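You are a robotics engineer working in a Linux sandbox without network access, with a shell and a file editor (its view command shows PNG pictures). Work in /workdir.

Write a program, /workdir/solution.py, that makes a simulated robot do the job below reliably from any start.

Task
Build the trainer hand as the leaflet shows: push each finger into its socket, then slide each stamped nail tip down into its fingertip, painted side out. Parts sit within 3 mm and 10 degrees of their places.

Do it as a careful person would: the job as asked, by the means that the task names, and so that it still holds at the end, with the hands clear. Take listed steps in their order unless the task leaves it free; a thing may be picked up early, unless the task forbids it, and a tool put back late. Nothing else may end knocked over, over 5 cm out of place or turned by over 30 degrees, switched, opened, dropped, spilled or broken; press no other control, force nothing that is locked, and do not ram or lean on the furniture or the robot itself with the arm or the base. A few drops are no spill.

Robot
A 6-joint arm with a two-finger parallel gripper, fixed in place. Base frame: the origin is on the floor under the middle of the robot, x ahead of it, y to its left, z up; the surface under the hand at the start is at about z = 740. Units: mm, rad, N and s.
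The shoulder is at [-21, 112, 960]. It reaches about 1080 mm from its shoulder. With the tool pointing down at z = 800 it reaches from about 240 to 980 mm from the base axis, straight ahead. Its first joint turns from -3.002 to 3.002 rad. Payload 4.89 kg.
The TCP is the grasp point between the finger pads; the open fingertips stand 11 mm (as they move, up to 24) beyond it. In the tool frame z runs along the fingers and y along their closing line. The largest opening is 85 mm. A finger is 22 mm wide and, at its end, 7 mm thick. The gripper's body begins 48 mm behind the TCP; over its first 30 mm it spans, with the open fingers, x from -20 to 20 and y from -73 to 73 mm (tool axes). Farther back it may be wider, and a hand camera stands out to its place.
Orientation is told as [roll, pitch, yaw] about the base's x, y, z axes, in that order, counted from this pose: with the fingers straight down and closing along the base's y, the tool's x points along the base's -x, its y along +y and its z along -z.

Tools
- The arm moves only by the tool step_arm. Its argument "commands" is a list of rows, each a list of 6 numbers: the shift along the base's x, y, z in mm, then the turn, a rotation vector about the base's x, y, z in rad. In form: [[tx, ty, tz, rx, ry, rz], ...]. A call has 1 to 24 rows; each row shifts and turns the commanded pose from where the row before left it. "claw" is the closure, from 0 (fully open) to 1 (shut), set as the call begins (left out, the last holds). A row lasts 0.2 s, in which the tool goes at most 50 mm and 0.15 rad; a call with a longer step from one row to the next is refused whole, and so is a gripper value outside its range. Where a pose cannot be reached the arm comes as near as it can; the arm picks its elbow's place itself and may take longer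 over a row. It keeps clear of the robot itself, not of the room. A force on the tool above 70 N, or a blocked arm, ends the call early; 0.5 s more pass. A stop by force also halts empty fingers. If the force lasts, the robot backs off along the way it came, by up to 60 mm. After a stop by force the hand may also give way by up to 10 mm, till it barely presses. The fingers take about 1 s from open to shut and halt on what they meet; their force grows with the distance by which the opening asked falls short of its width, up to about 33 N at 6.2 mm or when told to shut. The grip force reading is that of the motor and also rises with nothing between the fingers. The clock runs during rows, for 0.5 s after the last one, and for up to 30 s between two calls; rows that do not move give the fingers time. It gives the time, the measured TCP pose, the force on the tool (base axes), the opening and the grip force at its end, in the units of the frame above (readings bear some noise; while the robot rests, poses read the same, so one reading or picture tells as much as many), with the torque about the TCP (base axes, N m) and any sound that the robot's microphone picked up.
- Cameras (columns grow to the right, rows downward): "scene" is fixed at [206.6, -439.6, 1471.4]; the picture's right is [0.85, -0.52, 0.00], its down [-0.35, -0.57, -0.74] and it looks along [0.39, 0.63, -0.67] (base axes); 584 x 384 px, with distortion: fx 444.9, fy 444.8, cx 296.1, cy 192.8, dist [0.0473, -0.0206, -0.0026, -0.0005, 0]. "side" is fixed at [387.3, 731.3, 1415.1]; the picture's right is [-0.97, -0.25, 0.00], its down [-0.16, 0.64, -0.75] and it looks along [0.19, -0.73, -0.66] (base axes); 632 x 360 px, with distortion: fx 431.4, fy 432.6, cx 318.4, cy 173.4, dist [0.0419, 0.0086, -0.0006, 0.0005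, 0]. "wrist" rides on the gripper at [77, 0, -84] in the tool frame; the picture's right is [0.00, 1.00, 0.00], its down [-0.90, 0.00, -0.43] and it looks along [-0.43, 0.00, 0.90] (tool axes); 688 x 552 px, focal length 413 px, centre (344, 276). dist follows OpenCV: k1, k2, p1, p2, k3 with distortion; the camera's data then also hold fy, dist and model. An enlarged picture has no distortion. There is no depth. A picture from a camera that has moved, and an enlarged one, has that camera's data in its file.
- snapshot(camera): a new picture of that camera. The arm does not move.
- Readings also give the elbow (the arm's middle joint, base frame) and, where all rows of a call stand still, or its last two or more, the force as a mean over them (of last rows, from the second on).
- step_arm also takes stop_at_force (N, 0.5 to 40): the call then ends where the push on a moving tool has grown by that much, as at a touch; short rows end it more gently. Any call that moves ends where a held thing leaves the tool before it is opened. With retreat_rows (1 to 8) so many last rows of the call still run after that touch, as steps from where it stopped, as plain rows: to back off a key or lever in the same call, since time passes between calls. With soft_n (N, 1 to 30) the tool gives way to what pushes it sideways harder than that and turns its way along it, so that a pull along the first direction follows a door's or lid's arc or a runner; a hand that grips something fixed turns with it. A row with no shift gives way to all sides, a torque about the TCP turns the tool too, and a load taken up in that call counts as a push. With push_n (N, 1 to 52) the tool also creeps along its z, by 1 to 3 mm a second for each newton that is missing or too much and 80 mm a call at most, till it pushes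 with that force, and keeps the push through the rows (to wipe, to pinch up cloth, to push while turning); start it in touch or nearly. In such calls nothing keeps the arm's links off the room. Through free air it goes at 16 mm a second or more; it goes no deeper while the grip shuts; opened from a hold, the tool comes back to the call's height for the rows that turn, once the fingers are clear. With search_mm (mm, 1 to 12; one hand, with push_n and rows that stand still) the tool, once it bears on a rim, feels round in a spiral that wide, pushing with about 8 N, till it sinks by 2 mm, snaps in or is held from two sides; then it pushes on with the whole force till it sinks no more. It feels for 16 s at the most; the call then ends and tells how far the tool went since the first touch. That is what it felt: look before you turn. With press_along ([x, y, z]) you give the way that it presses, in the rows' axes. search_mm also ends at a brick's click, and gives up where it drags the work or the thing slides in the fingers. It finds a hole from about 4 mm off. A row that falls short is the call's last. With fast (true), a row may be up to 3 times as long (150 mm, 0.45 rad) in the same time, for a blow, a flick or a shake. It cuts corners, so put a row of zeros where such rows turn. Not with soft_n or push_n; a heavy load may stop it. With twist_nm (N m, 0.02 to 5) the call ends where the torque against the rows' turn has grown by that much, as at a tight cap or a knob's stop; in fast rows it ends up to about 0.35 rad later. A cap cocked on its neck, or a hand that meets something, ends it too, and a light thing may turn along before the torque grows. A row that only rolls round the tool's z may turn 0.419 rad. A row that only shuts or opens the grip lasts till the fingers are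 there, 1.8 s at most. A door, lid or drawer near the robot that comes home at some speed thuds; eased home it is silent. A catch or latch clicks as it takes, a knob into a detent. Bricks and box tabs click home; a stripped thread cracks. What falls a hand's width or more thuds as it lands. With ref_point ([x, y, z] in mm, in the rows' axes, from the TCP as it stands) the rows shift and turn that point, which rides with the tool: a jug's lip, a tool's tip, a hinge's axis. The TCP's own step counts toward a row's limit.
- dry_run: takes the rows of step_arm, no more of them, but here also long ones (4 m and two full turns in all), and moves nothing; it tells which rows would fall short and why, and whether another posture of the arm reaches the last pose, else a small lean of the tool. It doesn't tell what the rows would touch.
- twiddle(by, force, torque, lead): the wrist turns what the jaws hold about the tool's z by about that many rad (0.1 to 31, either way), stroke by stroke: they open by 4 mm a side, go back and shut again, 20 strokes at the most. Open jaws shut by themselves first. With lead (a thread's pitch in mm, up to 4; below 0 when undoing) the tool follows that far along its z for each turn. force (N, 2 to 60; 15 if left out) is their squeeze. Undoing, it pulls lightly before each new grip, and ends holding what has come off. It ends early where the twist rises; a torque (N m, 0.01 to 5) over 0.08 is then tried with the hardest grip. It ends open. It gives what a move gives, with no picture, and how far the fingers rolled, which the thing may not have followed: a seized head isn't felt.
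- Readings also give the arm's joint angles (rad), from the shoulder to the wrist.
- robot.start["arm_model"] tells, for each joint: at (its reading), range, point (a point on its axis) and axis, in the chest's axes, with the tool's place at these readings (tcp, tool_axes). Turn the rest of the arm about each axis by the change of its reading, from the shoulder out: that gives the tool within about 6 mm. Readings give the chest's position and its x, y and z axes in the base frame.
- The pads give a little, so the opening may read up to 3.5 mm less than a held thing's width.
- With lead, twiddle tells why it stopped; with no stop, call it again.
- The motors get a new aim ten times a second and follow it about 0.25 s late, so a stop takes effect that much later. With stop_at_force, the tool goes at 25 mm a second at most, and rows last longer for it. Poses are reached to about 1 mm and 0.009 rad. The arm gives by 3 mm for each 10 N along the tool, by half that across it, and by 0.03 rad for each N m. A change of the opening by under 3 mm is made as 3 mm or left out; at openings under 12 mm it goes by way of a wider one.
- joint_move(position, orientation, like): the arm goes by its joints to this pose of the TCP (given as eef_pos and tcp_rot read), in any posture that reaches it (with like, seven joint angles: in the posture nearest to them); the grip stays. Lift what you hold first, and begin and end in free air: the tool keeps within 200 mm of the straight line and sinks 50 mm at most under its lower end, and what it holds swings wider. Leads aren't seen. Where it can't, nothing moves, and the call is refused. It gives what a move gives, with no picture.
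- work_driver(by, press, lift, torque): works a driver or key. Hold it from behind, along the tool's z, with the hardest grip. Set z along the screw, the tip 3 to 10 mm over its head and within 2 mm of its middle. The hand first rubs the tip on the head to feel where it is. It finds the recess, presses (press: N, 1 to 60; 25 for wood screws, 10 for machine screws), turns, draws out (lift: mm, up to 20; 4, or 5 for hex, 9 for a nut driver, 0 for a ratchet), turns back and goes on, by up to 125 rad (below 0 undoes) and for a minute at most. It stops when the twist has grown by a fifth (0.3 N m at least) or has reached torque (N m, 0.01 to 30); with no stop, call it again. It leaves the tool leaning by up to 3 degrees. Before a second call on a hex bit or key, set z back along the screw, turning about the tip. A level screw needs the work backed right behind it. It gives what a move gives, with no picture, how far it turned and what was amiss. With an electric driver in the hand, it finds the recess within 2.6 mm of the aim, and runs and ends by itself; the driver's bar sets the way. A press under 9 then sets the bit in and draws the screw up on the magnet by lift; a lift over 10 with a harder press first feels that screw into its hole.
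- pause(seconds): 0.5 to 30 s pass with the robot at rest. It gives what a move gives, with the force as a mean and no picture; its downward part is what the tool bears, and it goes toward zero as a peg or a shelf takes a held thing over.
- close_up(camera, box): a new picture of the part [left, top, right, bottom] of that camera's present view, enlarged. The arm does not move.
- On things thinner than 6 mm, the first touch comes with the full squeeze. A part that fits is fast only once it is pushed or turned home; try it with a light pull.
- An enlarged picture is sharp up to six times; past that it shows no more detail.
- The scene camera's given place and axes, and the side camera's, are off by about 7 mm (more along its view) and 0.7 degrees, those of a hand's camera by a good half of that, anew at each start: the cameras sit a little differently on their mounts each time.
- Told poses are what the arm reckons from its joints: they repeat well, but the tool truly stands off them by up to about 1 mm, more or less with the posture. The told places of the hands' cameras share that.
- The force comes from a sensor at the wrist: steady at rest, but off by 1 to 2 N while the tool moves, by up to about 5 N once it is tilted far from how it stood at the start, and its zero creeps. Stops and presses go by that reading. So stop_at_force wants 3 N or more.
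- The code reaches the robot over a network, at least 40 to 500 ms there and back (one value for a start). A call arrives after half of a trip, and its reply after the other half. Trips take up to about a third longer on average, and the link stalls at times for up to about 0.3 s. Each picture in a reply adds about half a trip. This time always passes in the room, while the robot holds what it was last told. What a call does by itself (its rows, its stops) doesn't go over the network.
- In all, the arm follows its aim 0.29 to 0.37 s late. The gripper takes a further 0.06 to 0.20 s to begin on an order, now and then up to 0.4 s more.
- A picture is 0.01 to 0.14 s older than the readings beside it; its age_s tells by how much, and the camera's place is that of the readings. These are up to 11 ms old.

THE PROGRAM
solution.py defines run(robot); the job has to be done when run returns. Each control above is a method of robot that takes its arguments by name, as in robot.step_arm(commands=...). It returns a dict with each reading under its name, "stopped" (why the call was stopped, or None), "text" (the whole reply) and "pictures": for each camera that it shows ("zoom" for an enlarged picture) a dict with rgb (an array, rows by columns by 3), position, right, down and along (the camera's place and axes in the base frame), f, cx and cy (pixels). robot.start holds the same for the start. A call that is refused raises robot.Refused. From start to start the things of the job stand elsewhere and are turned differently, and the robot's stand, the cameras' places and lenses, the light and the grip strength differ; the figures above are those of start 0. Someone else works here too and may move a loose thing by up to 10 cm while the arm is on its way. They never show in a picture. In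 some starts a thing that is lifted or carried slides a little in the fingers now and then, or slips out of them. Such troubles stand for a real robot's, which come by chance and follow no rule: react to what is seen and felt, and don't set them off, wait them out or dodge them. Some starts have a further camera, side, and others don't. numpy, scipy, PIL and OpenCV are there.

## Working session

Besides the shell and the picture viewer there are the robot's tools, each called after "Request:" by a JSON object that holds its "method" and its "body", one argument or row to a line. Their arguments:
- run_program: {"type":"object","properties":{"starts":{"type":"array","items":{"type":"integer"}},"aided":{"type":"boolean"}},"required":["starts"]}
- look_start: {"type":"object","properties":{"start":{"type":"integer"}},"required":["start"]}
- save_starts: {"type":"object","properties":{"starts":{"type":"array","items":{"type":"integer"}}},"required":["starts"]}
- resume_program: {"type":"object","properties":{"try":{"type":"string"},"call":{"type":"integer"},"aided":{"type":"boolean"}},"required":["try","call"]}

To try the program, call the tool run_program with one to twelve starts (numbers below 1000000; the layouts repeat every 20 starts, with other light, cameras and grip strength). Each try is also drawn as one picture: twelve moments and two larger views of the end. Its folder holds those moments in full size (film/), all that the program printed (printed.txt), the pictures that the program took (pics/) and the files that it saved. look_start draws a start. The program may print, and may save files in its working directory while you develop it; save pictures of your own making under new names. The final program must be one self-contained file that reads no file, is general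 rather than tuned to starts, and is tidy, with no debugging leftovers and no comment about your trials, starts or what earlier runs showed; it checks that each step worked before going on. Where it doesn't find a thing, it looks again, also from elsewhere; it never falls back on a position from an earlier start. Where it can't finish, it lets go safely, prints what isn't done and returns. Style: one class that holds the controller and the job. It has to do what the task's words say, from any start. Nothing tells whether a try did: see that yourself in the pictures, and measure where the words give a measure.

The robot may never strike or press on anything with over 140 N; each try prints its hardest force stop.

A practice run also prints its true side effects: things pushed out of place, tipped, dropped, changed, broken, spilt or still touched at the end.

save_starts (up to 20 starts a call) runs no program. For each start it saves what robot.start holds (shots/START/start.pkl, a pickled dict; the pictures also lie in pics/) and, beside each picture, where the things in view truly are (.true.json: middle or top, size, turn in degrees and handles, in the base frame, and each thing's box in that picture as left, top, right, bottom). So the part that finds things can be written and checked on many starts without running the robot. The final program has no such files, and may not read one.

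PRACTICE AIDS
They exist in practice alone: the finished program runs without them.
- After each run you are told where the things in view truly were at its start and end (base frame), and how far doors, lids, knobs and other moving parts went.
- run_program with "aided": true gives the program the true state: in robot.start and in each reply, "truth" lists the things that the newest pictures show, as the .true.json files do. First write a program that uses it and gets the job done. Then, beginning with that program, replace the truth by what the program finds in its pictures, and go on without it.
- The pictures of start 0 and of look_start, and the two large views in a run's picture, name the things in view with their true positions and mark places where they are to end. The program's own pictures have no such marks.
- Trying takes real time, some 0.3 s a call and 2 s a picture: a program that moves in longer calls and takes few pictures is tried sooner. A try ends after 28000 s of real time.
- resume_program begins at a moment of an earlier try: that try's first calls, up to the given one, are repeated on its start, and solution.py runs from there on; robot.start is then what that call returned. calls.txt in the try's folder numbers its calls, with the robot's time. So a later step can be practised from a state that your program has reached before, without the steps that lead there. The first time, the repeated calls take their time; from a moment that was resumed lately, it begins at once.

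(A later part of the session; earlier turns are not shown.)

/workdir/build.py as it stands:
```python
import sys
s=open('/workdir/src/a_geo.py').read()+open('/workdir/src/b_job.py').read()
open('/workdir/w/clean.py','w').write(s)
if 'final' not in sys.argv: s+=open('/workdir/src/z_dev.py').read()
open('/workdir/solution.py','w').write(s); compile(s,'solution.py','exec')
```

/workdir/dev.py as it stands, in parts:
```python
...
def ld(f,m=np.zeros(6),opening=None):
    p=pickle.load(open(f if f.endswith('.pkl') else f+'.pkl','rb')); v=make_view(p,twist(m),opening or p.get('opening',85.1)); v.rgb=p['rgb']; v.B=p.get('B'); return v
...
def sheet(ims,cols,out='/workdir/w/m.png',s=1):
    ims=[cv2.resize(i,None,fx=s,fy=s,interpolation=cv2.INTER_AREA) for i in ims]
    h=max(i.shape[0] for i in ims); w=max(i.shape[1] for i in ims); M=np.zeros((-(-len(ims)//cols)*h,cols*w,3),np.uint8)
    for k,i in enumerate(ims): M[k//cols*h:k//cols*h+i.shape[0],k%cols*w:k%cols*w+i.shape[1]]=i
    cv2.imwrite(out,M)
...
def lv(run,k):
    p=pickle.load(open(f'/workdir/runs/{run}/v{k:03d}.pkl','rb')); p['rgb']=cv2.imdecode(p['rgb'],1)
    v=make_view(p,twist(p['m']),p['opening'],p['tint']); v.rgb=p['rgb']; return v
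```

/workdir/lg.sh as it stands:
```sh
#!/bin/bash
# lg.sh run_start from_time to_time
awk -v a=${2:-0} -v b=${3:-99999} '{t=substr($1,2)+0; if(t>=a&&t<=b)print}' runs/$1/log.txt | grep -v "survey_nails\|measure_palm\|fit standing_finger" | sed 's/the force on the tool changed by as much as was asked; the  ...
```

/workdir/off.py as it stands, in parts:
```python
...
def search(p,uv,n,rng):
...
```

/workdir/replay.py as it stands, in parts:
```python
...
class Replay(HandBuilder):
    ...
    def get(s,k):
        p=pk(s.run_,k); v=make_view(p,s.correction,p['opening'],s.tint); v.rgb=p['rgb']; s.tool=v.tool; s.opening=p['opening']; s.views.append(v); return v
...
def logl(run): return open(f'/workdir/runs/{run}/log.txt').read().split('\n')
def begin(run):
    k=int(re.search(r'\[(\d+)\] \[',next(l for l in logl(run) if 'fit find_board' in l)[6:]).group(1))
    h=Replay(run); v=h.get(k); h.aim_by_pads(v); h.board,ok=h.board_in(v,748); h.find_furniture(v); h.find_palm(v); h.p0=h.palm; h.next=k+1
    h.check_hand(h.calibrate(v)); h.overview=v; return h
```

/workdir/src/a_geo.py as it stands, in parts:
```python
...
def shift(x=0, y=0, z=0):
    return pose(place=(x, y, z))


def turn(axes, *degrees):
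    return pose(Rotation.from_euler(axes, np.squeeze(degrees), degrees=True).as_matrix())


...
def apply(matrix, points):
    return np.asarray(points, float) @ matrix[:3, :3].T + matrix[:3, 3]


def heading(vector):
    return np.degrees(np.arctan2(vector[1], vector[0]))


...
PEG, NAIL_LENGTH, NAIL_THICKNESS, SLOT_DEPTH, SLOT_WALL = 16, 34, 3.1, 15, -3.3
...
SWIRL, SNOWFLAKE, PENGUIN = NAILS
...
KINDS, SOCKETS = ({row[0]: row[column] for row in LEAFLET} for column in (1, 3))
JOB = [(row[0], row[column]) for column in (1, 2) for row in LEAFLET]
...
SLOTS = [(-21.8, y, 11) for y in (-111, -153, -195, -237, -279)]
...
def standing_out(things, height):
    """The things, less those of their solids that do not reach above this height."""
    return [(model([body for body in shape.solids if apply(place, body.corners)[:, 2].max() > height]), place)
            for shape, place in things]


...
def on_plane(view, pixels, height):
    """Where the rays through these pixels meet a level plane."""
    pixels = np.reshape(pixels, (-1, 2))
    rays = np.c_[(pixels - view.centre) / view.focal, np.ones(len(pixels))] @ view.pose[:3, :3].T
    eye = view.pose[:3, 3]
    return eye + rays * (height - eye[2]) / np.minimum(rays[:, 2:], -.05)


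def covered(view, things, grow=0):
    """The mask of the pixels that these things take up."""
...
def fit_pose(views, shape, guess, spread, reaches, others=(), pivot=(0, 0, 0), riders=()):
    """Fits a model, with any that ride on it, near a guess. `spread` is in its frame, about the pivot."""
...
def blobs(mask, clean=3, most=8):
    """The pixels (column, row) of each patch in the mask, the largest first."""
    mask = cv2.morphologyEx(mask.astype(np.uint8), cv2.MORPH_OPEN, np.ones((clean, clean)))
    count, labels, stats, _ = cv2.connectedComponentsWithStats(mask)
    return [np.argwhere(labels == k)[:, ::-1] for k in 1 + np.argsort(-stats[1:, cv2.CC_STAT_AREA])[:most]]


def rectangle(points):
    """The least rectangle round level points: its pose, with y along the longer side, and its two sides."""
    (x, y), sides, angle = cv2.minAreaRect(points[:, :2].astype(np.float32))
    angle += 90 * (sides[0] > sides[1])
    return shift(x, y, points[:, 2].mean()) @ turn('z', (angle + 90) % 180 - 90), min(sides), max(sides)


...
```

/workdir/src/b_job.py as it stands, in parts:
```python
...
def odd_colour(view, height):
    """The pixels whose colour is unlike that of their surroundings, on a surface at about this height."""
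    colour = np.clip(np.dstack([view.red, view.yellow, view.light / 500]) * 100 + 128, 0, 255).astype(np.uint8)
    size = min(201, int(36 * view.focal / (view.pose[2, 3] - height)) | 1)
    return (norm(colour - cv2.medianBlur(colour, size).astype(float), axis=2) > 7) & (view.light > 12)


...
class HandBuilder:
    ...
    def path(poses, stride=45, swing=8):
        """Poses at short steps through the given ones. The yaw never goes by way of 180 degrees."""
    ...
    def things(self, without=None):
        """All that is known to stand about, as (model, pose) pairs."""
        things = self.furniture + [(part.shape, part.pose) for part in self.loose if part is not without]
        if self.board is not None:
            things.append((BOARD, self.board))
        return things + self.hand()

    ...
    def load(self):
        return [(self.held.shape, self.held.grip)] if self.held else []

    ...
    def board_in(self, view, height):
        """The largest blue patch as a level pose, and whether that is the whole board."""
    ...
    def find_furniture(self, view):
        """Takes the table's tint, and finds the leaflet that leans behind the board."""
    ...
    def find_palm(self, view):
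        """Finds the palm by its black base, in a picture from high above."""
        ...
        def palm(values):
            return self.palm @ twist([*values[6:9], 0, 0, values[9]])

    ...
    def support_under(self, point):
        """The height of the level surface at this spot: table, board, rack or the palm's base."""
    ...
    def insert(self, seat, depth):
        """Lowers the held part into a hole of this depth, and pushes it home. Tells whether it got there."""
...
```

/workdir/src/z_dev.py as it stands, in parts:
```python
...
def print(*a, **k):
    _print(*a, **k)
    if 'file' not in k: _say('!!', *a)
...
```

```bash
cd /workdir && python build.py && cat w/t5.py w/t6.py | head -60
```

```text
import sys; sys.path.insert(0,'/workdir')
from dev import *
m=np.load('/workdir/w/mount3.npy'); k=np.array([1,1,1,1e3,1e3,1e3])
# pad tip by opening
for n,w in (('g000',85.1),('g030',59.1),('g055',38.3),('g072',24.1),('g080',17.2),('g090',8.2),('../011_start3/padz',85.1),('../011_start3/padc',21.1)):
    v=ld('/workdir/runs/005_start3/'+n,m,w)
    x,ma=fit_edges([(v,JAW,[])]*2,lambda x:[inv(MOUNT@twist(m))@shift(x[0],x[3])@j@shift(0,x[1],x[2]) for j in jaw_poses(w)],[.5,.3,1.5,.3],[3,1,.5,.5])
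    print(w,x,round(fingertip(w)+x[2],2),round(match_of(ma),2))
B=shift(594.2,179.3,747.6)
V=[ld('/workdir/runs/004_start3/'+n,m) for n in 'a_nfront a_nside a_ntop a_ffront a_ftop a_ftop2 a_ftop3 a_fside'.split()]+[ld('/workdir/runs/007_start3/n_pre',m,17.2),ld('/workdir/runs/007_start3/f_pre',m,34.2)]+[ld('/workdir/runs/011_start3/'+n,m) for n in 'nfront rtop rfront palm0 palm1 palm2 palm3'.split()]
oth=[(PALM,B@shift(0,-5))]+[(q,B@shift(-20,y)@turn('z',a)) for q,y,a in ((LONG,284,14),(MEDIUM,200,-22),(LITTLE,158,8),(MEDIUM,116,25))]+[(SWIRL,B@shift(x,y)) for x,y,z in SLOTS]
def bev(xs,ys,h,b=.6): return solid([(x,y,z) for z,i in ((0,0),(h-b,0),(h,b)) for x in (xs[0]+i,xs[1]-i) for y in (ys[0]+i,ys[1]-i)],ANY)
tests={'palm':model(PALM.solids,PALM.lines+np.r_[0,-5,0,0,-5,0,[0]*7]),'slots':model([],BOARD.lines[40:]),'holes':model([],BOARD.lines[:40]),'nrack':model([bev((-33,-7),(-295,-95),10)]),'frack':model([bev((-37,-3),(100,300),16)]),
 'plate':model([solid(np.vstack([level(rounded(80-i,310-i,8),z) for z,i in ((-8,0),(-1,0),(0,1))]),BLUE)])}
for nm,sh in tests.items():
    if nm=='palm': sh=model([],sh.lines)
    T,q=fit_pose(V,sh,B,[1,1,1,0,0,0],[3,1.5,.8,.5,.4],oth if nm!='palm' else []); print(nm,untwist(inv(B)@T)[:3],round(q,2))
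    if nm in('slots','holes','nrack','frack'):
        R=[resid(v,sh,inv(v.pose)@T,carried(inv(v.pose),oth+v.hand),reach=1.) for v in V]; p,d,e,n=(np.concatenate(c) for c in zip(*R)); print('   ',np.percentile(d,[10,25,50,75,90]))
        if 'rack' in nm:
            for yy in (95,295,100,300):
                q=abs(abs(p[:,1])-yy)<.7
                if q.sum()>8: print('   end',yy,np.percentile(d[q],[25,50,75]))
for q,y,a in ((LONG,284,14),(MEDIUM,200,-22),(LITTLE,158,8)):
    W=V+[ld(f'/workdir/runs/009_start3/{dict(zip((284,200,158),("lo","me","li")))[y]}{i}',m) for i in range(3)]
    o=[t for t in oth if abs(t[1][1,3]-B[1,3]-y)>5]+[(BOARD,B)]
    T,q1=fit_pose(W,model(q.solids[:1]),B@shift(-20,y)@turn('z',a),[.5,.5,.5,.003,.003,.02],[1.5,.8,.5,.4],o)
    T2,q2=fit_pose(W,model([],q.lines[:9]),T,[.3,.3,.3,0,0,0],[.8,.4,.3,.3],o)
    T3,q3=fit_pose(W,model([],q.lines[9:]),T,[.3,.3,.3,0,0,0],[1,.5,.3,.3],o)
    print(q.name,(inv(B)@T)[:3,3],round(q1,2),(inv(T)@T2)[:3,3],round(q2,2),(inv(T)@T3)[:3,3],round(q3,2))
for y in (-111,-195):
    T,q1=fit_pose(V,SWIRL,B@shift(-22,y),[.5,.5,.5,.01,.03,.01],[1.5,.8,.5,.4],[(BOARD,B)]); print(untwist(inv(B)@T)*k,q1)
    R=[resid(v,SWIRL,inv(v.pose)@T,carried(inv(v.pose),[(BOARD,B)]+v.hand),reach=1.) for v in V]; p,d,e,n=(np.concatenate(c) for c in zip(*R)); print('   ',np.percentile(d,[10,25,50,75,90]))
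import sys; sys.path.insert(0,'/workdir')
from dev import *
C=pickle.load(open('/workdir/w/cal6b.pkl','rb')); ims=[]
def med(v,mask): return '%3.0f %5.2f %5.2f'%(np.median(v.light[mask]),np.median(v.red[mask]),np.median(v.yellow[mask]))
for s in C:
    v=ld(f'/workdir/runs/011_start{s}/over',C[s][0]); B=C[s][1]@shift(0,5)
    pt=lambda x,y,z,r=4: covered(v,[(model([box((-r,r),(-r,r),(-.1,.1))]),B@shift(x,y,z))])
    print(s,'table',med(v,pt(-150,0,-8,40)),'|',med(v,pt(120,0,-8,20)),'| board',med(v,pt(40,-200,0,20)),'| skin',med(v,pt(0,-5,100,3)),'| base',med(v,pt(-35,60,12)),'| paper',med(v,pt(290,0,130,20)),'| rack',med(v,pt(-20,222,16)))
    ims.append(np.dstack([np.clip(128+v.yellow*400,0,255)]*3).astype(np.uint8)); ims.append(np.dstack([np.clip(128+v.red*600,0,255)]*3).astype(np.uint8))
    v=ld(f'/workdir/runs/011_start{s}/nfront',C[s][0])
    print('    ',' | '.join(med(v,covered(v,[(model([box((-1.5,-1),(-4,4),(20,32))]),B@shift(x,y))])) for x,y,z in SLOTS))
sheet(ims[:2]+ims[6:10],3,s=.8)
```

Request:
{"method": "run_program", "body": {
  "starts": [32,33,34,35]
}}

```text
start 32: the program ran to its end; ended at 590 s after 289 calls; force stops 0; side effects: none; picture: runs/016_start32/film.png
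truly, at the start (base frame, mm): trainer long finger middle [625.0, 414.0, 798.0], turned -76.0 degrees; trainer thumb middle [704.0, 422.0, 758.0], turned 146.0 degrees; trainer medium finger middle [625.0, 330.0, 791.0], turned -112.0 degrees; trainer little finger middle [625.0, 288.0, 784.0], turned -82.0 degrees; trainer medium finger middle [625.0, 246.0, 791.0], turned -65.0 degrees; blue swirl nail tip middle [623.0, 19.0, 765.0], turned -90.0 degrees; white snowflake nail tip middle [623.0, -23.0, 765.0], turned -90.0 degrees; blue swirl nail tip middle [623.0, -65.0, 765.0], turned -90.0 degrees; teal penguin nail tip middle [623.0, -107.0, 765.0], turned -90.0 degrees; blue swirl nail tip middle [623.0, -149.0, 765.0], turned -90.0 degrees; trainer palm middle [645.0, 131.0, 798.0], turned -90.0 degrees; blue parts board middle [645.0, 130.0, 752.0], turned -90.0 degrees; trainer hand leaflet middle [928.0, 160.0, 873.0], turned -95.0 degrees
truly, at the end (base frame, mm): trainer long finger middle [645.0, 138.0, 882.0], turned -90.0 degrees; trainer thumb middle [645.0, 194.0, 829.0], turned -90.0 degrees; trainer medium finger middle [645.0, 112.0, 875.0], turned -90.0 degrees; trainer little finger middle [645.0, 87.0, 868.0], turned -90.0 degrees; trainer medium finger middle [645.0, 164.0, 875.0], turned -90.0 degrees; blue swirl nail tip middle [640.0, 164.0, 920.0], turned -90.0 degrees; white snowflake nail tip middle [640.0, 112.0, 920.0], turned -90.0 degrees; blue swirl nail tip middle [640.0, 139.0, 934.0], turned -90.0 degrees; teal penguin nail tip middle [640.0, 195.0, 862.0], turned -90.0 degrees; blue swirl nail tip middle [640.0, 86.0, 906.0], turned -90.0 degrees; trainer palm middle [645.0, 131.0, 798.0], turned -90.0 degrees; blue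 parts board middle [645.0, 130.0, 752.0], turned -90.0 degrees; trainer hand leaflet middle [928.0, 160.0, 873.0], turned -95.0 degrees
clock 590.3 real 791 cpu 38 pictures 51

start 33: the program ran to its end; ended at 598 s after 291 calls; force stops 0; side effects: none; picture: runs/016_start33/film.png
truly, at the start (base frame, mm): trainer long finger middle [725.0, 264.0, 798.0], turned -76.0 degrees; trainer thumb middle [681.0, 184.0, 758.0], turned 28.0 degrees; trainer medium finger middle [725.0, 180.0, 791.0], turned -112.0 degrees; trainer little finger middle [725.0, 138.0, 784.0], turned -82.0 degrees; trainer medium finger middle [725.0, 96.0, 791.0], turned -65.0 degrees; teal penguin nail tip middle [723.0, -257.0, 765.0], turned -90.0 degrees; blue swirl nail tip middle [723.0, -299.0, 765.0], turned -90.0 degrees
truly, at the end (base frame, mm): trainer long finger middle [745.0, -12.0, 882.0], turned -91.0 degrees; trainer thumb middle [745.0, 44.0, 829.0], turned -90.0 degrees; trainer medium finger middle [745.0, -38.0, 875.0], turned -90.0 degrees; trainer little finger middle [745.0, -64.0, 868.0], turned -90.0 degrees; trainer medium finger middle [745.0, 14.0, 875.0], turned -90.0 degrees; blue swirl nail tip middle [739.0, 14.0, 920.0], turned -90.0 degrees; white snowflake nail tip middle [740.0, -38.0, 920.0], turned -90.0 degrees; blue swirl nail tip middle [739.0, -12.0, 934.0], turned -91.0 degrees; teal penguin nail tip middle [740.0, 44.0, 862.0], turned -89.0 degrees; blue swirl nail tip middle [739.0, -64.0, 906.0], turned -90.0 degrees; trainer palm middle [745.0, -19.0, 798.0], turned -90.0 degrees; blue parts board middle [745.0, -20.0, 752.0], turned -90.0 degrees; trainer hand leaflet middle [1018.0, -84.0, 873.0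], turned -101.0 degrees
clock 597.6 real 800 cpu 39 pictures 52

start 34: the program crashed; ended at 419 s after 203 calls; force stops 0; side effects: none; picture: runs/016_start34/film.png
truly, at the start (base frame, mm): trainer long finger middle [575.0, 364.0, 798.0], turned -76.0 degrees; trainer thumb middle [503.0, 297.0, 750.0], turned 0.0 degrees; trainer medium finger middle [575.0, 280.0, 791.0], turned -112.0 degrees; trainer little finger middle [575.0, 238.0, 784.0], turned -82.0 degrees; trainer medium finger middle [575.0, 196.0, 791.0], turned -65.0 degrees; blue swirl nail tip middle [573.0, -31.0, 765.0], turned -90.0 degrees; white snowflake nail tip middle [573.0, -73.0, 765.0], turned -90.0 degrees; blue swirl nail tip middle [573.0, -115.0, 765.0], turned -90.0 degrees; teal penguin nail tip middle [573.0, -157.0, 765.0], turned -90.0 degrees; blue swirl nail tip middle [573.0, -199.0, 765.0], turned -90.0 degrees
truly, at the end (base frame, mm): trainer long finger middle [595.0, 87.0, 882.0], turned -90.0 degrees; trainer thumb middle [595.0, 144.0, 829.0], turned -90.0 degrees; trainer medium finger middle [595.0, 62.0, 875.0], turned -90.0 degrees; trainer little finger middle [595.0, 36.0, 868.0], turned -90.0 degrees; trainer medium finger middle [595.0, 113.0, 875.0], turned -90.0 degrees; blue swirl nail tip middle [433.0, 22.0, 742.0], turned -39.0 degrees; white snowflake nail tip middle [573.0, -73.0, 765.0], turned -90.0 degrees; blue swirl nail tip middle [573.0, -115.0, 765.0], turned -90.0 degrees; teal penguin nail tip middle [573.0, -157.0, 765.0], turned -90.0 degrees; blue swirl nail tip middle [573.0, -199.0, 765.0], turned -90.0 degrees; trainer palm middle [595.0, 81.0, 798.0], turned -90.0 degrees; blue parts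 board middle [595.0, 80.0, 752.0], turned -90.0 degrees
Setback: the blue swirl nail tip slipped out of the jaws
clock 418.6 real 547 cpu 31 pictures 40
Traceback (most recent call last):
  File "solution.py", line 1410, in run
    try: b.run()
         ~~~~~^^
  File "solution.py", line 1314, in run
    self.recover()
    ~~~~~~~~~~~~^^
  File "solution.py", line 1382, in new
    r = old(self, *a, **k); after(self, r, *a, **k); return r
  File "solution.py", line 1303, in recover
    self.survey_parts(self.survey_hand())
    ~~~~~~~~~~~~~~~~~^^^^^^^^^^^^^^^^^^^^
  File "solution.py", line 984, in survey_parts
    self.survey_strays(overview)
    ~~~~~~~~~~~~~~~~~~^^^^^^^^^^
  File "solution.py", line 963, in survey_strays
    part = self.missing(kinds) and self.lying_part(patch.mean(0), self.missing(kinds), self.things())
                                   ~~~~~~~~~~~~~~~^^^^^^^^^^^^^^^^^^^^^^^^^^^^^^^^^^^^^^^^^^^^^^^^^^^
  File "solution.py", line 951, in lying_part
    if found.match > GOOD + .05 and found.shape in shapes:
                                    ^^^^^^^^^^^^^^^^^^^^^
ValueError: The truth value of an array with more than one element is ambiguous. Use a.any() or a.all()

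start 35: the program ran to its end; ended at 562 s after 287 calls; force stops 0; side effects: none; picture: runs/016_start35/film.png
truly, at the start (base frame, mm): trainer long finger middle [625.0, 364.0, 798.0], turned -76.0 degrees; trainer thumb middle [670.0, 335.0, 758.0], turned -155.0 degrees; trainer medium finger middle [625.0, 280.0, 791.0], turned -112.0 degrees; trainer little finger middle [625.0, 238.0, 784.0], turned -82.0 degrees; trainer medium finger middle [625.0, 196.0, 791.0], turned -65.0 degrees; blue swirl nail tip middle [623.0, -31.0, 765.0], turned -90.0 degrees; white snowflake nail tip middle [623.0, -73.0, 765.0], turned -90.0 degrees; blue swirl nail tip middle [623.0, -115.0, 765.0], turned -90.0 degrees; teal penguin nail tip middle [623.0, -157.0, 765.0], turned -90.0 degrees; blue swirl nail tip middle [623.0, -199.0, 765.0], turned -90.0 degrees; trainer palm middle [645.0, 81.0, 798.0], turned -90.0 degrees; blue parts board middle [645.0, 80.0, 752.0], turned -90.0 degrees
truly, at the end (base frame, mm): trainer long finger middle [645.0, 88.0, 882.0], turned -90.0 degrees; trainer thumb middle [646.0, 144.0, 829.0], turned -90.0 degrees; trainer medium finger middle [645.0, 62.0, 875.0], turned -90.0 degrees; trainer little finger middle [645.0, 36.0, 868.0], turned -90.0 degrees; trainer medium finger middle [645.0, 114.0, 875.0], turned -90.0 degrees; blue swirl nail tip middle [640.0, 114.0, 920.0], turned -90.0 degrees; white snowflake nail tip middle [640.0, 62.0, 920.0], turned -91.0 degrees; blue swirl nail tip middle [640.0, 88.0, 934.0], turned -90.0 degrees; teal penguin nail tip middle [640.0, 144.0, 862.0], turned -90.0 degrees; blue swirl nail tip middle [640.0, 36.0, 906.0], turned -90.0 degrees; trainer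 palm middle [645.0, 81.0, 798.0], turned -90.0 degrees; blue parts board middle [645.0, 80.0, 752.0], turned -90.0 degrees
clock 561.5 real 755 cpu 38 pictures 50
```

```bash
cd /workdir && ./lg.sh 016_start34 290 420 220
```

```text
[292] picture 26 take_upright [576.18 281.38 870.19]
[292]    fit take_upright medium finger [26] [ 0.04  0.04  0.07 -0.07] 0.64 27
[297]    feel 5 None [575.67 281.6  831.89] [0.0, 0.4, 0.1] 27.9 foot 
[299] grasped medium finger 17.3 17.0 [0.28 0.43 0.73]
[309] picture 27 fit_part [595.66  63.07 968.11]
[309]    fit check_grip medium finger [27] [-0.01  0.1  -0.2   0.17  0.02 -0.31] 0.56 12
[309]    grip  [-0.01  0.1  -0.2   0.17  0.02 -0.31]
[309]    fit sight_seat  [27] [ 0.03  0.22  0.06 -0.02] 0.8 151
[322]    feel 6 stopped in row 20: F [596.36  62.71 915.38] [-0.3, 0.4, 0.4] 17.3 foot [595.88  63.15 831.98]
[324]    feel 8 stopped in row 8: F [596.46  62.81 915.38] [-0.1, 0.6, 0.4] 17.3 foot [595.98  63.25 831.98]
[324] insert True [596.02  63.22 833.11] [-0.03  0.04 -1.13]
[328] picture 28 fit_part [596.23  62.72 954.71]
[328]    fit fit_part medium finger [28] [ 0.06 -0.07 -1.37  0.19  0.  ] 0.49 5
[328] == DONE ring medium finger
[337] picture 29 take_upright [576.5  239.58 855.57]
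[337]    fit take_upright little finger [29] [-0.18  0.04  0.19 -0.39] 0.62 21
[342]    feel 5 None [576.36 239.01 818.67] [-0.2, 0.5, 0.3] 27.9 foot 
[345] grasped little finger 16.3 16 [ 0.59 -0.31  0.06]
[354] picture 30 fit_part [595.79  38.22 954.04]
[354]    fit check_grip little finger [30] [-0.22 -0.03 -0.23  0.02  0.21 -0.18] 0.59 15
[354]    grip  [-0.22 -0.03 -0.23  0.02  0.21 -0.18]
[354]    fit sight_seat  [30] [ 0.08 -0.22 -0.1   0.01] 0.77 127
[368]    feel 6 stopped in row 20: F [596.06  37.42 902.46] [-0.1, 0.6, 0.5] 16.3 foot [596.25  37.74 832.39]
[370]    feel 8 stopped in row 8: F [596.16  37.32 902.46] [-0.3, 0.8, 0.6] 16.3 foot [596.35  37.64 832.39]
[370] insert True [596.11  37.43 833.01] [ 0.24  0.21 -0.62]
[374] picture 31 fit_part [595.44  36.62 941.89]
[374]    fit fit_part little finger [31] [ 0.06 -0.08 -0.78  0.15 -0.33] 0.5 6
[374] == DONE little little finger
[384] picture 32 take_upright [574.32 -29.76 816.76]
[384]    fit take_upright blue swirl nail tip [32] [-0.06 -0.11 -0.02 -0.89  0.25] 0.76 9
[388]    feel 5 None [573.67 -29.89 790.06] [-0.4, 0.6, 0.0] 14.4 foot 
[390] grasped blue swirl nail tip 3.2 3.1 [-0.04 -0.36  0.54]
[394] STOP stopped in row 10: the held thing left the tool; the commanded pose is now the measured on [ 590.57  112.31 1015.76] 0.0 [-0.4, 0.6, -0.1]
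[394] !! Setback: the blue swirl nail tip slipped out of the jaws
[400] picture 33 look [ 573.73   81.4  1153.75]
[400]    fit board_in  [33] [ 0.33  0.05 -0.11] 0.78 972
[400]    best find_palm  [595.91  76.06 748.25] 0.72
[403] picture 34 look [ 542.54   87.98 1028.85]
[403]    best check_hand medium finger [595.72 114.57 832.24] 0.66
[403]    best check_hand thumb [595.71 144.73 799.11] 0.62
[403]    best check_hand long finger [595.78  88.77 832.43] 0.66
[403]    best check_hand medium finger [596.07  63.2  832.54] 0.65
[403]    best check_hand little finger [595.81  37.72 832.87] 0.64
[403]    best check_hand blue swirl nail tip [590.7  114.31 903.29] 0.08
[403]    best check_hand teal penguin nail tip [590.55 144.83 845.45] 0.31
[403]    best check_hand blue swirl nail tip [590.84  88.93 917.29] 0.11
[403]    best check_hand white snowflake nail tip [590.99  63.17 903.45] 0.14
[403]    best check_hand blue swirl nail tip [591.14  37.69 889.33] 0.15
[407] picture 35 look [ 460.81 -114.21  893.7 ]
[410] picture 36 look [629.18 -18.84 942.98]
[413] picture 37 look [549.34 -71.19 884.07]
[413]    best lying_part blue swirl nail tip [547.08  26.77 762.31] 0.27
[413]    fit lying_part blue swirl nail tip [36, 37] [-0.88  0.27 -0.21  1.22  0.44] 0.25 -21
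[416] picture 38 look [492.61  30.85 894.08]
[419] picture 39 look [430.46 -67.18 883.5 ]
[419]    best lying_part blue swirl nail tip [444.74  36.66 742.96] 0.79
[419]    fit lying_part white snowflake nail tip [38, 39] [-0.04  0.   -0.01 -0.02 -0.15] 0.79 60
```

View /workdir/runs/016_start34/film.png

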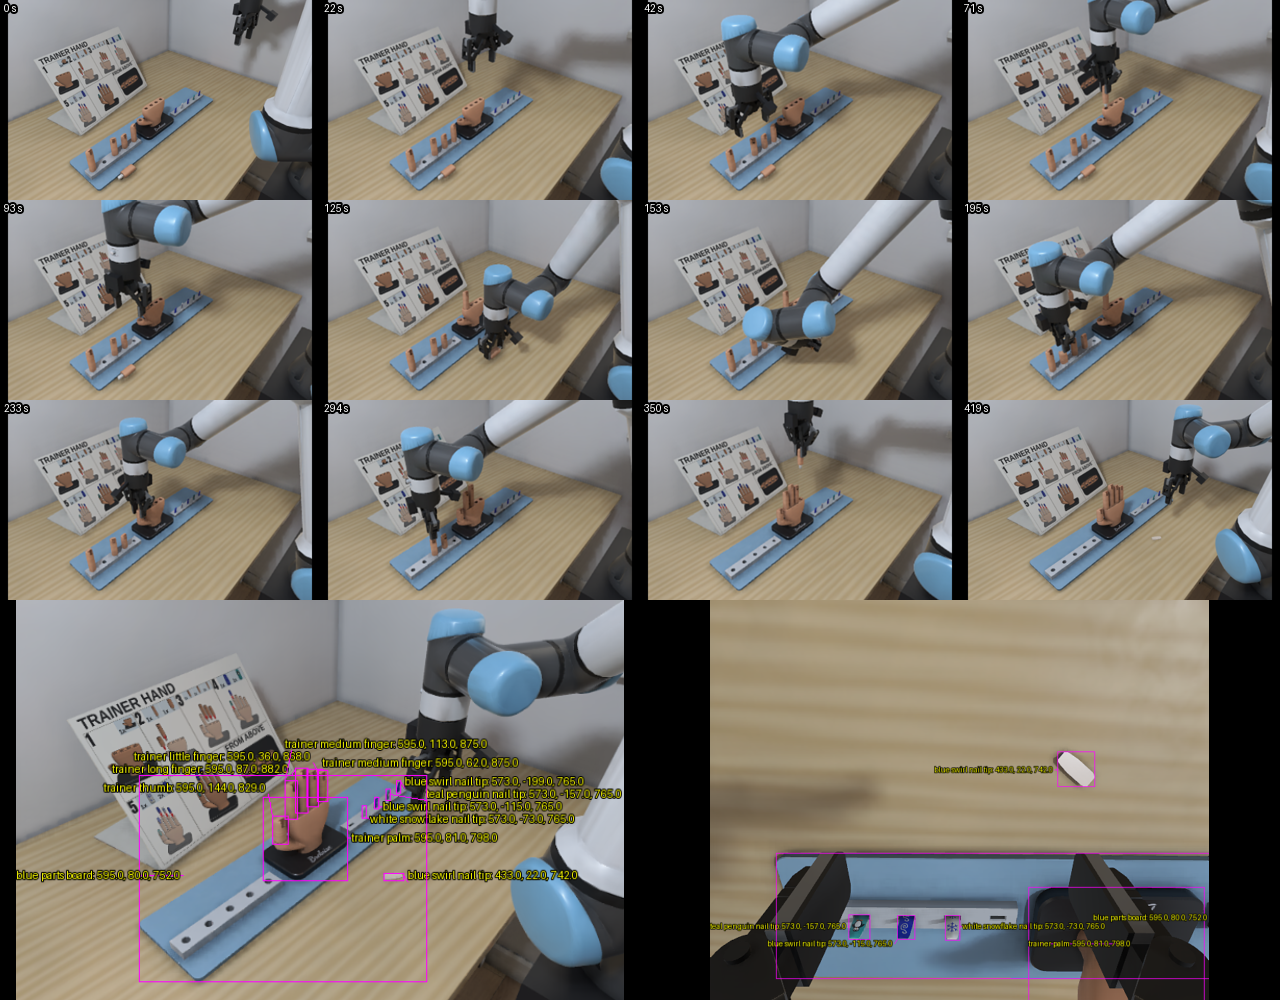

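```bash
cd /workdir && cat > w/t7.py <<'E'
import sys; sys.path.insert(0,'/workdir')
from dev import *
ims=[lv('016_start34',k).rgb[:,:,::-1] for k in (33,35,38,39)]
for n in ('nl0','nl1'):
    ims.append(ld('/workdir/runs/010_start3/'+n).rgb[:,:,::-1])
sheet(ims,3,s=.8)
E
python w/t7.py
```

```text
(no output)
```

View /workdir/w/m.png

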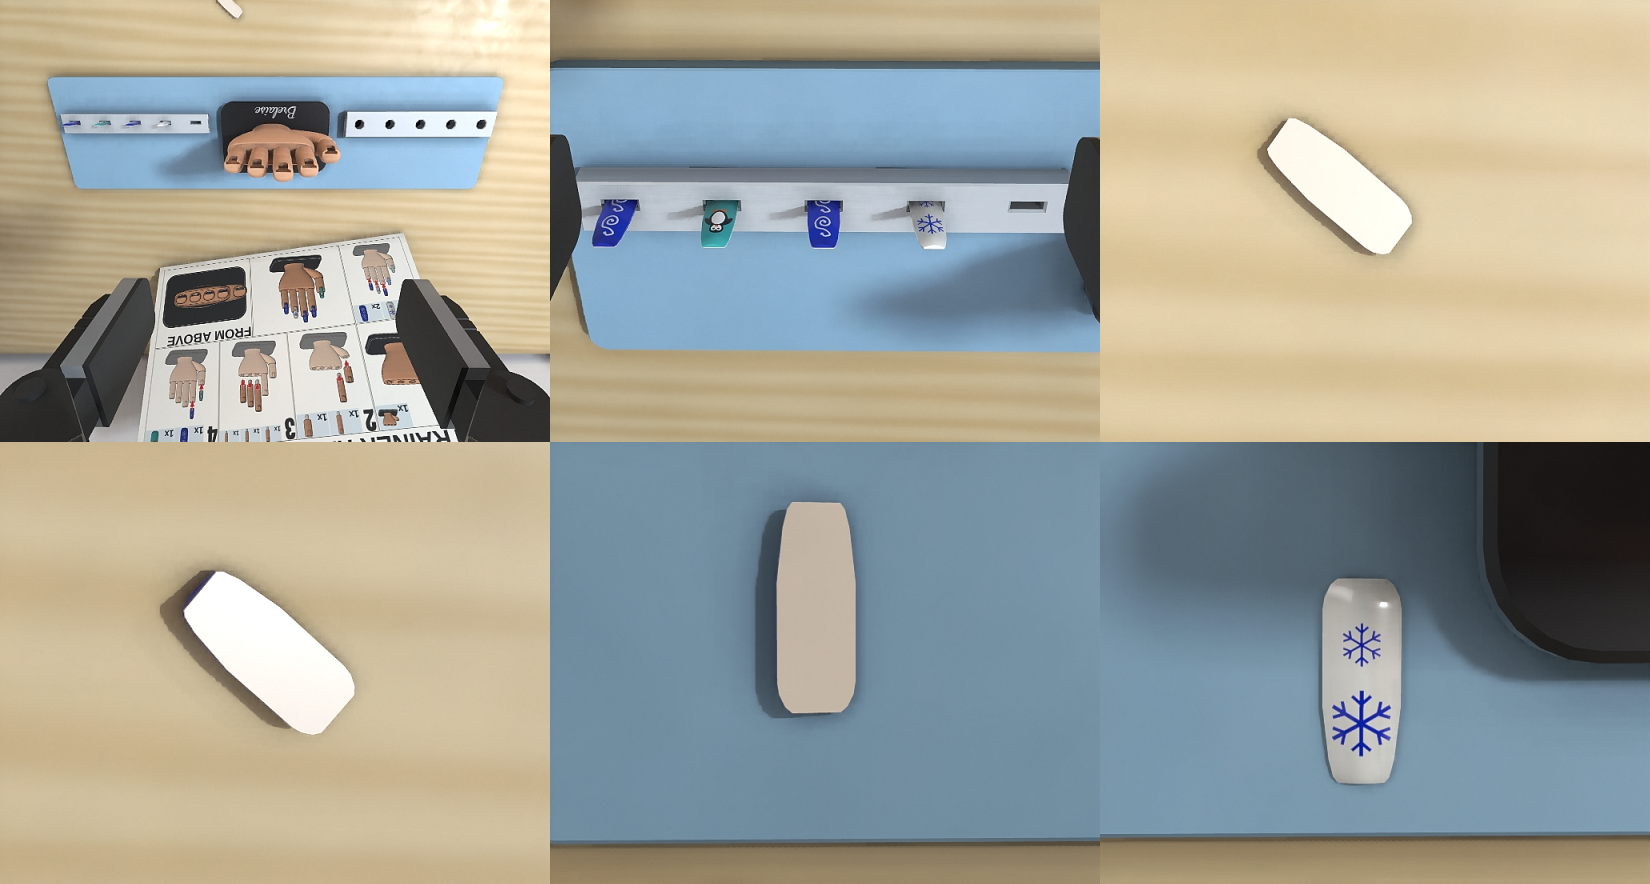

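```bash
cd /workdir && cat > w/t8.py <<'E'
import sys,pickle; sys.path.insert(0,'/workdir')
import numpy as np, cv2
from dev import sheet
ims=[]
for s in (0,3,7,12,13,14):
    st=pickle.load(open(f'shots/{s}/start.pkl','rb'))
    p=st['pictures']['side' if 'side' in st['pictures'] else 'scene']
    X,Y=np.meshgrid(np.arange(-200,1400,3.),np.arange(1000,-900,-3.))
    P=np.dstack([X,Y,0*X+740])-p['position']
    z=P@np.array(p['along']); u=P@np.array(p['right'])/z*p['f']+p['cx']; v=P@np.array(p['down'])/z*p['f']+p['cy']
    u[z<50]=-1
    im=cv2.remap(p['rgb'][:,:,::-1].copy(),u.astype('f4'),v.astype('f4'),cv2.INTER_LINEAR)
    for x in range(0,1400,200): cv2.line(im,((x+200)//3,0),((x+200)//3,8),(0,0,255)); cv2.putText(im,str(x),((x+200)//3,20),0,.4,(0,0,255))
    for y in range(-800,1000,200): cv2.putText(im,str(y),(0,(1000-y)//3),0,.4,(0,0,255))
    cv2.putText(im,str(s),(300,620),0,.8,(0,255,0)); ims.append(im)
sheet(ims,3,s=.8)
E
python w/t8.py; grep -h "STOP\|SLID\|!!" runs/015*/log.txt | cut -c1-200 | head -20
```

```text
[149] !! Setback: the thumb does not stand in the rack
[232] !! Setback: no thumb is to be seen
[313] !! Setback: no thumb is to be seen
[395] !! Setback: no thumb is to be seen
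[476] !! Setback: no thumb is to be seen
[556] !! Setback: no thumb is to be seen
[863] !! Not done: the thumb (thumb)
[863] !! Not done: the teal penguin nail tip (thumb)
[60] !! Setback: the palm is no longer where it was
[244] !! Setback: the long finger is no longer where it was
[426] !! Setback: no teal penguin nail tip is to be seen
[433] !! Setback: the palm is not to be seen
[437] !! Setback: the palm is not to be seen
[441] !! Setback: the palm is not to be seen
[445] !! Setback: the palm is not to be seen
[449] !! Setback: the palm is not to be seen
[453] !! Setback: the palm is not to be seen
[456] !! Not done: the teal penguin nail tip (thumb)
[456] !! Not done: the blue swirl nail tip (middle)
[456] !! Not done: the white snowflake nail tip (ring)
```

View /workdir/w/m.png

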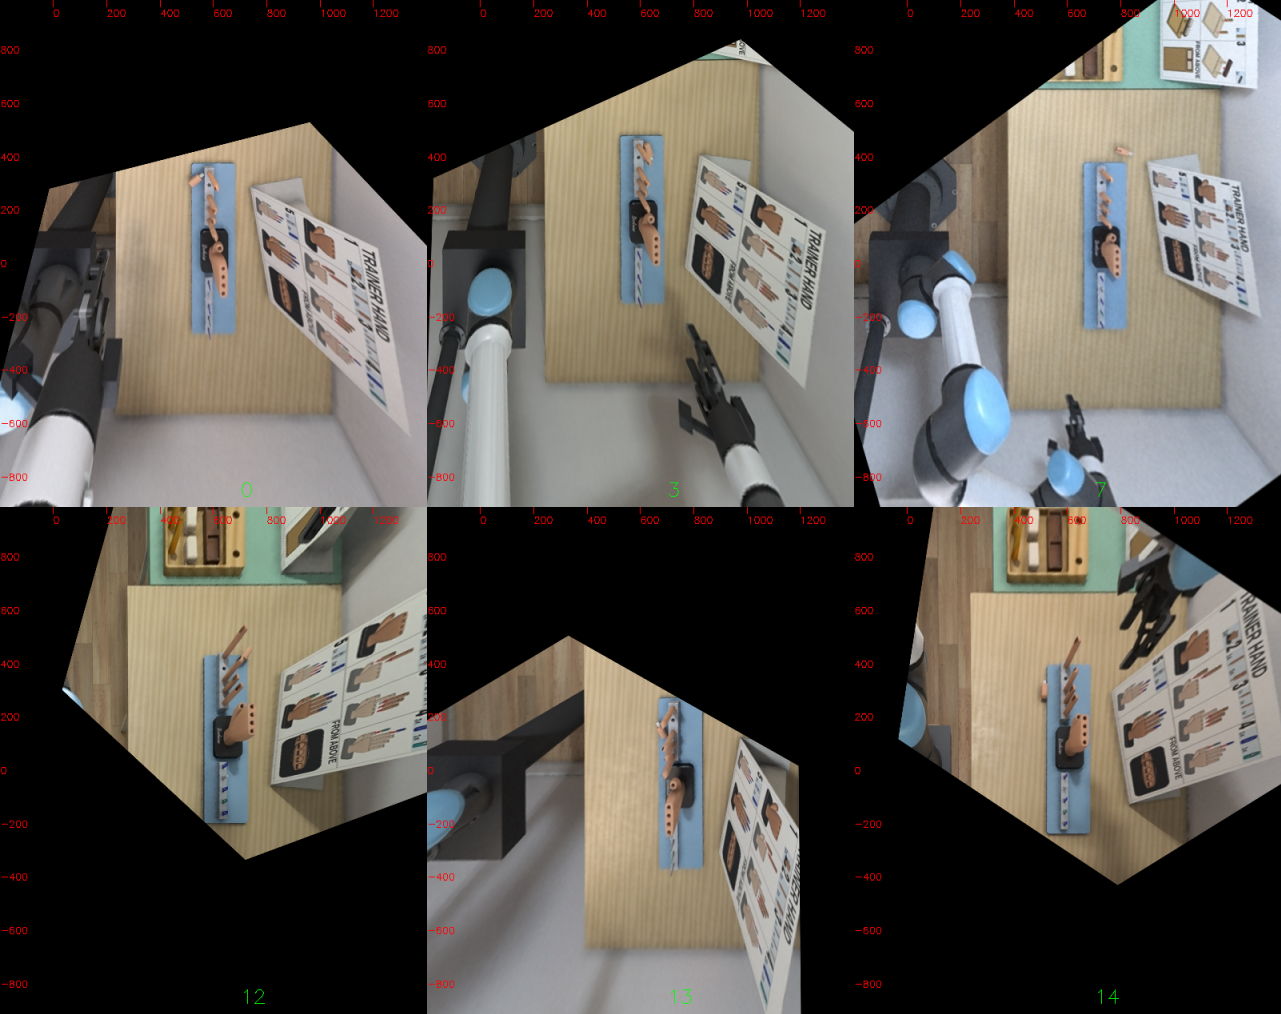

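```bash
cd /workdir && cat > w/t9.py <<'E'
import sys; sys.path.insert(0,'/workdir')
from replay import *
from dev import sheet
ims=[]
for run,k in (('016_start34',33),('015_start27',85),('015_start29',48)):
    h=begin(run); v=h.get(k); h.board,ok=h.board_in(v,h.board[2,3]); h.find_furniture(v)
    h.seated={(p,False):(s,shift(*SOCKETS[p])@shift(z=-PEG)) for p,s in JOB[:5]}
    h.find_palm(v); print(run,ok,h.board[:3,3],h.palm[:3,3],heading(h.palm[:,0]))
    h.loose=[Record(shape=SWIRL,pose=h.board@shift(x,y),upright=True) for x,y,z in SLOTS[1:]]
    m=odd_colour(v,748); im=v.rgb[:,:,::-1].copy(); im[m]=(0,0,255); ims+=[v.rgb[:,:,::-1],im]
    oth=h.things(); hiding=standing_out(oth,768)+v.hand
    for p in blobs(m&~covered(v,hiding,2),5,20):
        P=on_plane(v,p,748); T,w,l=rectangle(P)
        if 7<w<24 and 18<l<46:
            t=time.time()
            f=fit_pose([v],SWIRL,shift(z=h.support_under(T[:3,3])+1.5-T[2,3])@T@turn('ZY',90,90)@shift(z=-17),(.1,3,3,.15,0,0),(8,3,1.5),oth,(0,0,17))
            print('  ',apply(inv(h.board),T[:3,3]),round(w),round(l),round(f.match,2),round(f.support),round(time.time()-t,2))
sheet(ims,2,s=.7)
E
python w/t9.py
```

```text
Traceback (most recent call last):
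  File "/workdir/w/t9.py", line 6, in <module>
    h=begin(run); v=h.get(k); h.board,ok=h.board_in(v,h.board[2,3]); h.find_furniture(v)
  File "/workdir/replay.py", line 19, in begin
    k=int(re.search(r'\[(\d+)\] \[',next(l for l in logl(run) if 'fit find_board' in l)[6:]).group(1))
                                    ~~~~^^^^^^^^^^^^^^^^^^^^^^^^^^^^^^^^^^^^^^^^^^^^^^^
StopIteration
```

View /workdir/w/m.png

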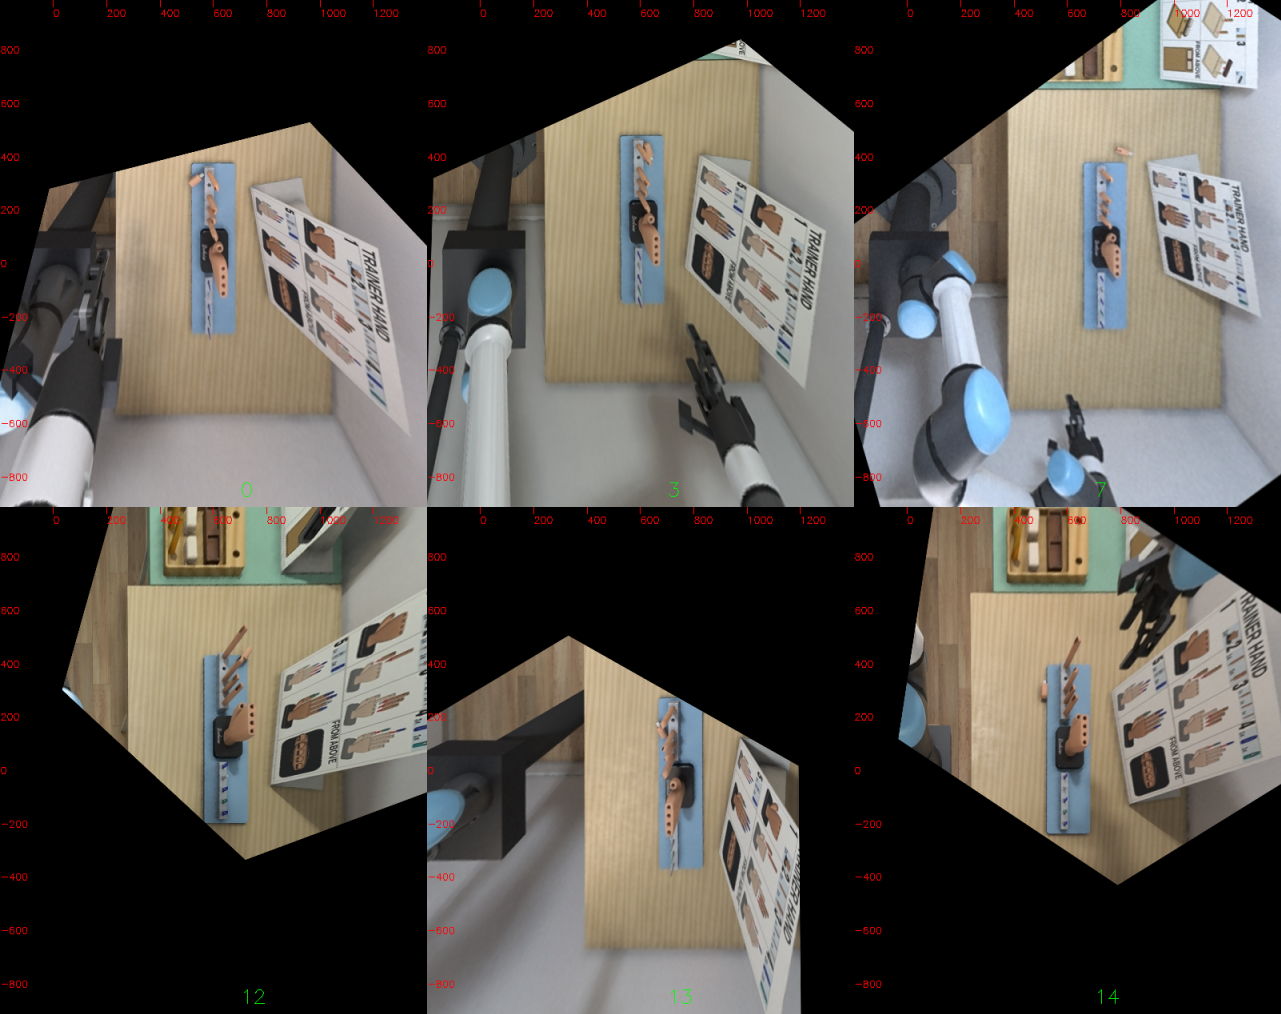

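```bash
cd /workdir && python - <<'E'
s=open('replay.py').read()
a=s.index("    k=int(re.search"); b=s.index("    h=Replay(run)")
s=s[:a]+"""    L=logl(run); old=[l for l in L if 'fit find_board' in l]
    if old: k=int(re.search(r'\\[(\\d+)\\] \\[',old[0][6:]).group(1))
    else:
        i=next(i for i,l in enumerate(L) if 'best find_palm' in l); k=int(re.search(r'picture (\\d+)',[l for l in L[:i] if ' picture ' in l][-1]).group(1))
"""+s[b:]
open('replay.py','w').write(s)
E
python w/t9.py
```

```text
016_start34 True [595.76  81.3  748.25] [595.91  76.06 748.25] 0.2016517076790888
   [ -18.61 -100.56   -0.25] 12 27 0.39 -5 0.01
   [-155.2   -50.73   -0.25] 13 18 0.2 -23 0.01
   [-14.17  81.36  -0.25] 13 27 0.35 9 0.01
   [-138.24  268.51   -0.25] 7 23 0.18 -25 0.01
   [ -75.06 -303.25   -0.25] 10 23 0.05 -35 0.01
   [-74.96 303.02  -0.25] 9 22 0.23 -19 0.01
   [  73.96 -304.18   -0.25] 11 19 0.1 -32 0.01
   [ 73.85 304.42  -0.25] 10 19 0.19 -24 0.01
015_start27 True [744.05  79.49 747.74] [744.31  74.26 747.74] 0.3263200886739175
   [ 229.72 -185.94    0.26] 17 39 0.45 14 0.01
   [-18.65 -99.55   0.26] 12 27 0.34 -10 0.01
   [ -75.32 -301.85    0.26] 10 23 0.1 -30 0.01
   [-75.1  302.4    0.26] 9 22 0.06 -34 0.01
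   [  73.43 -304.19    0.26] 11 20 0.09 -33 0.01
   [ 44.7  349.59   0.26] 11 19 0.27 -17 0.01
   [ 73.07 304.2    0.26] 11 20 0.13 -29 0.01
015_start29 True [645.57 -19.79 748.33] [645.91 -24.66 748.33] -0.008926008366909285
   [-18.19 -99.6   -0.33] 12 28 0.44 -1 0.01
   [ -74.92 -302.69   -0.33] 10 24 0.03 -35 0.01
   [-75.02 302.64  -0.33] 9 23 0.1 -31 0.01
   [  73.69 -304.75   -0.33] 11 20 0.09 -33 0.01
   [ 73.89 304.11  -0.33] 10 19 0.12 -31 0.01
```

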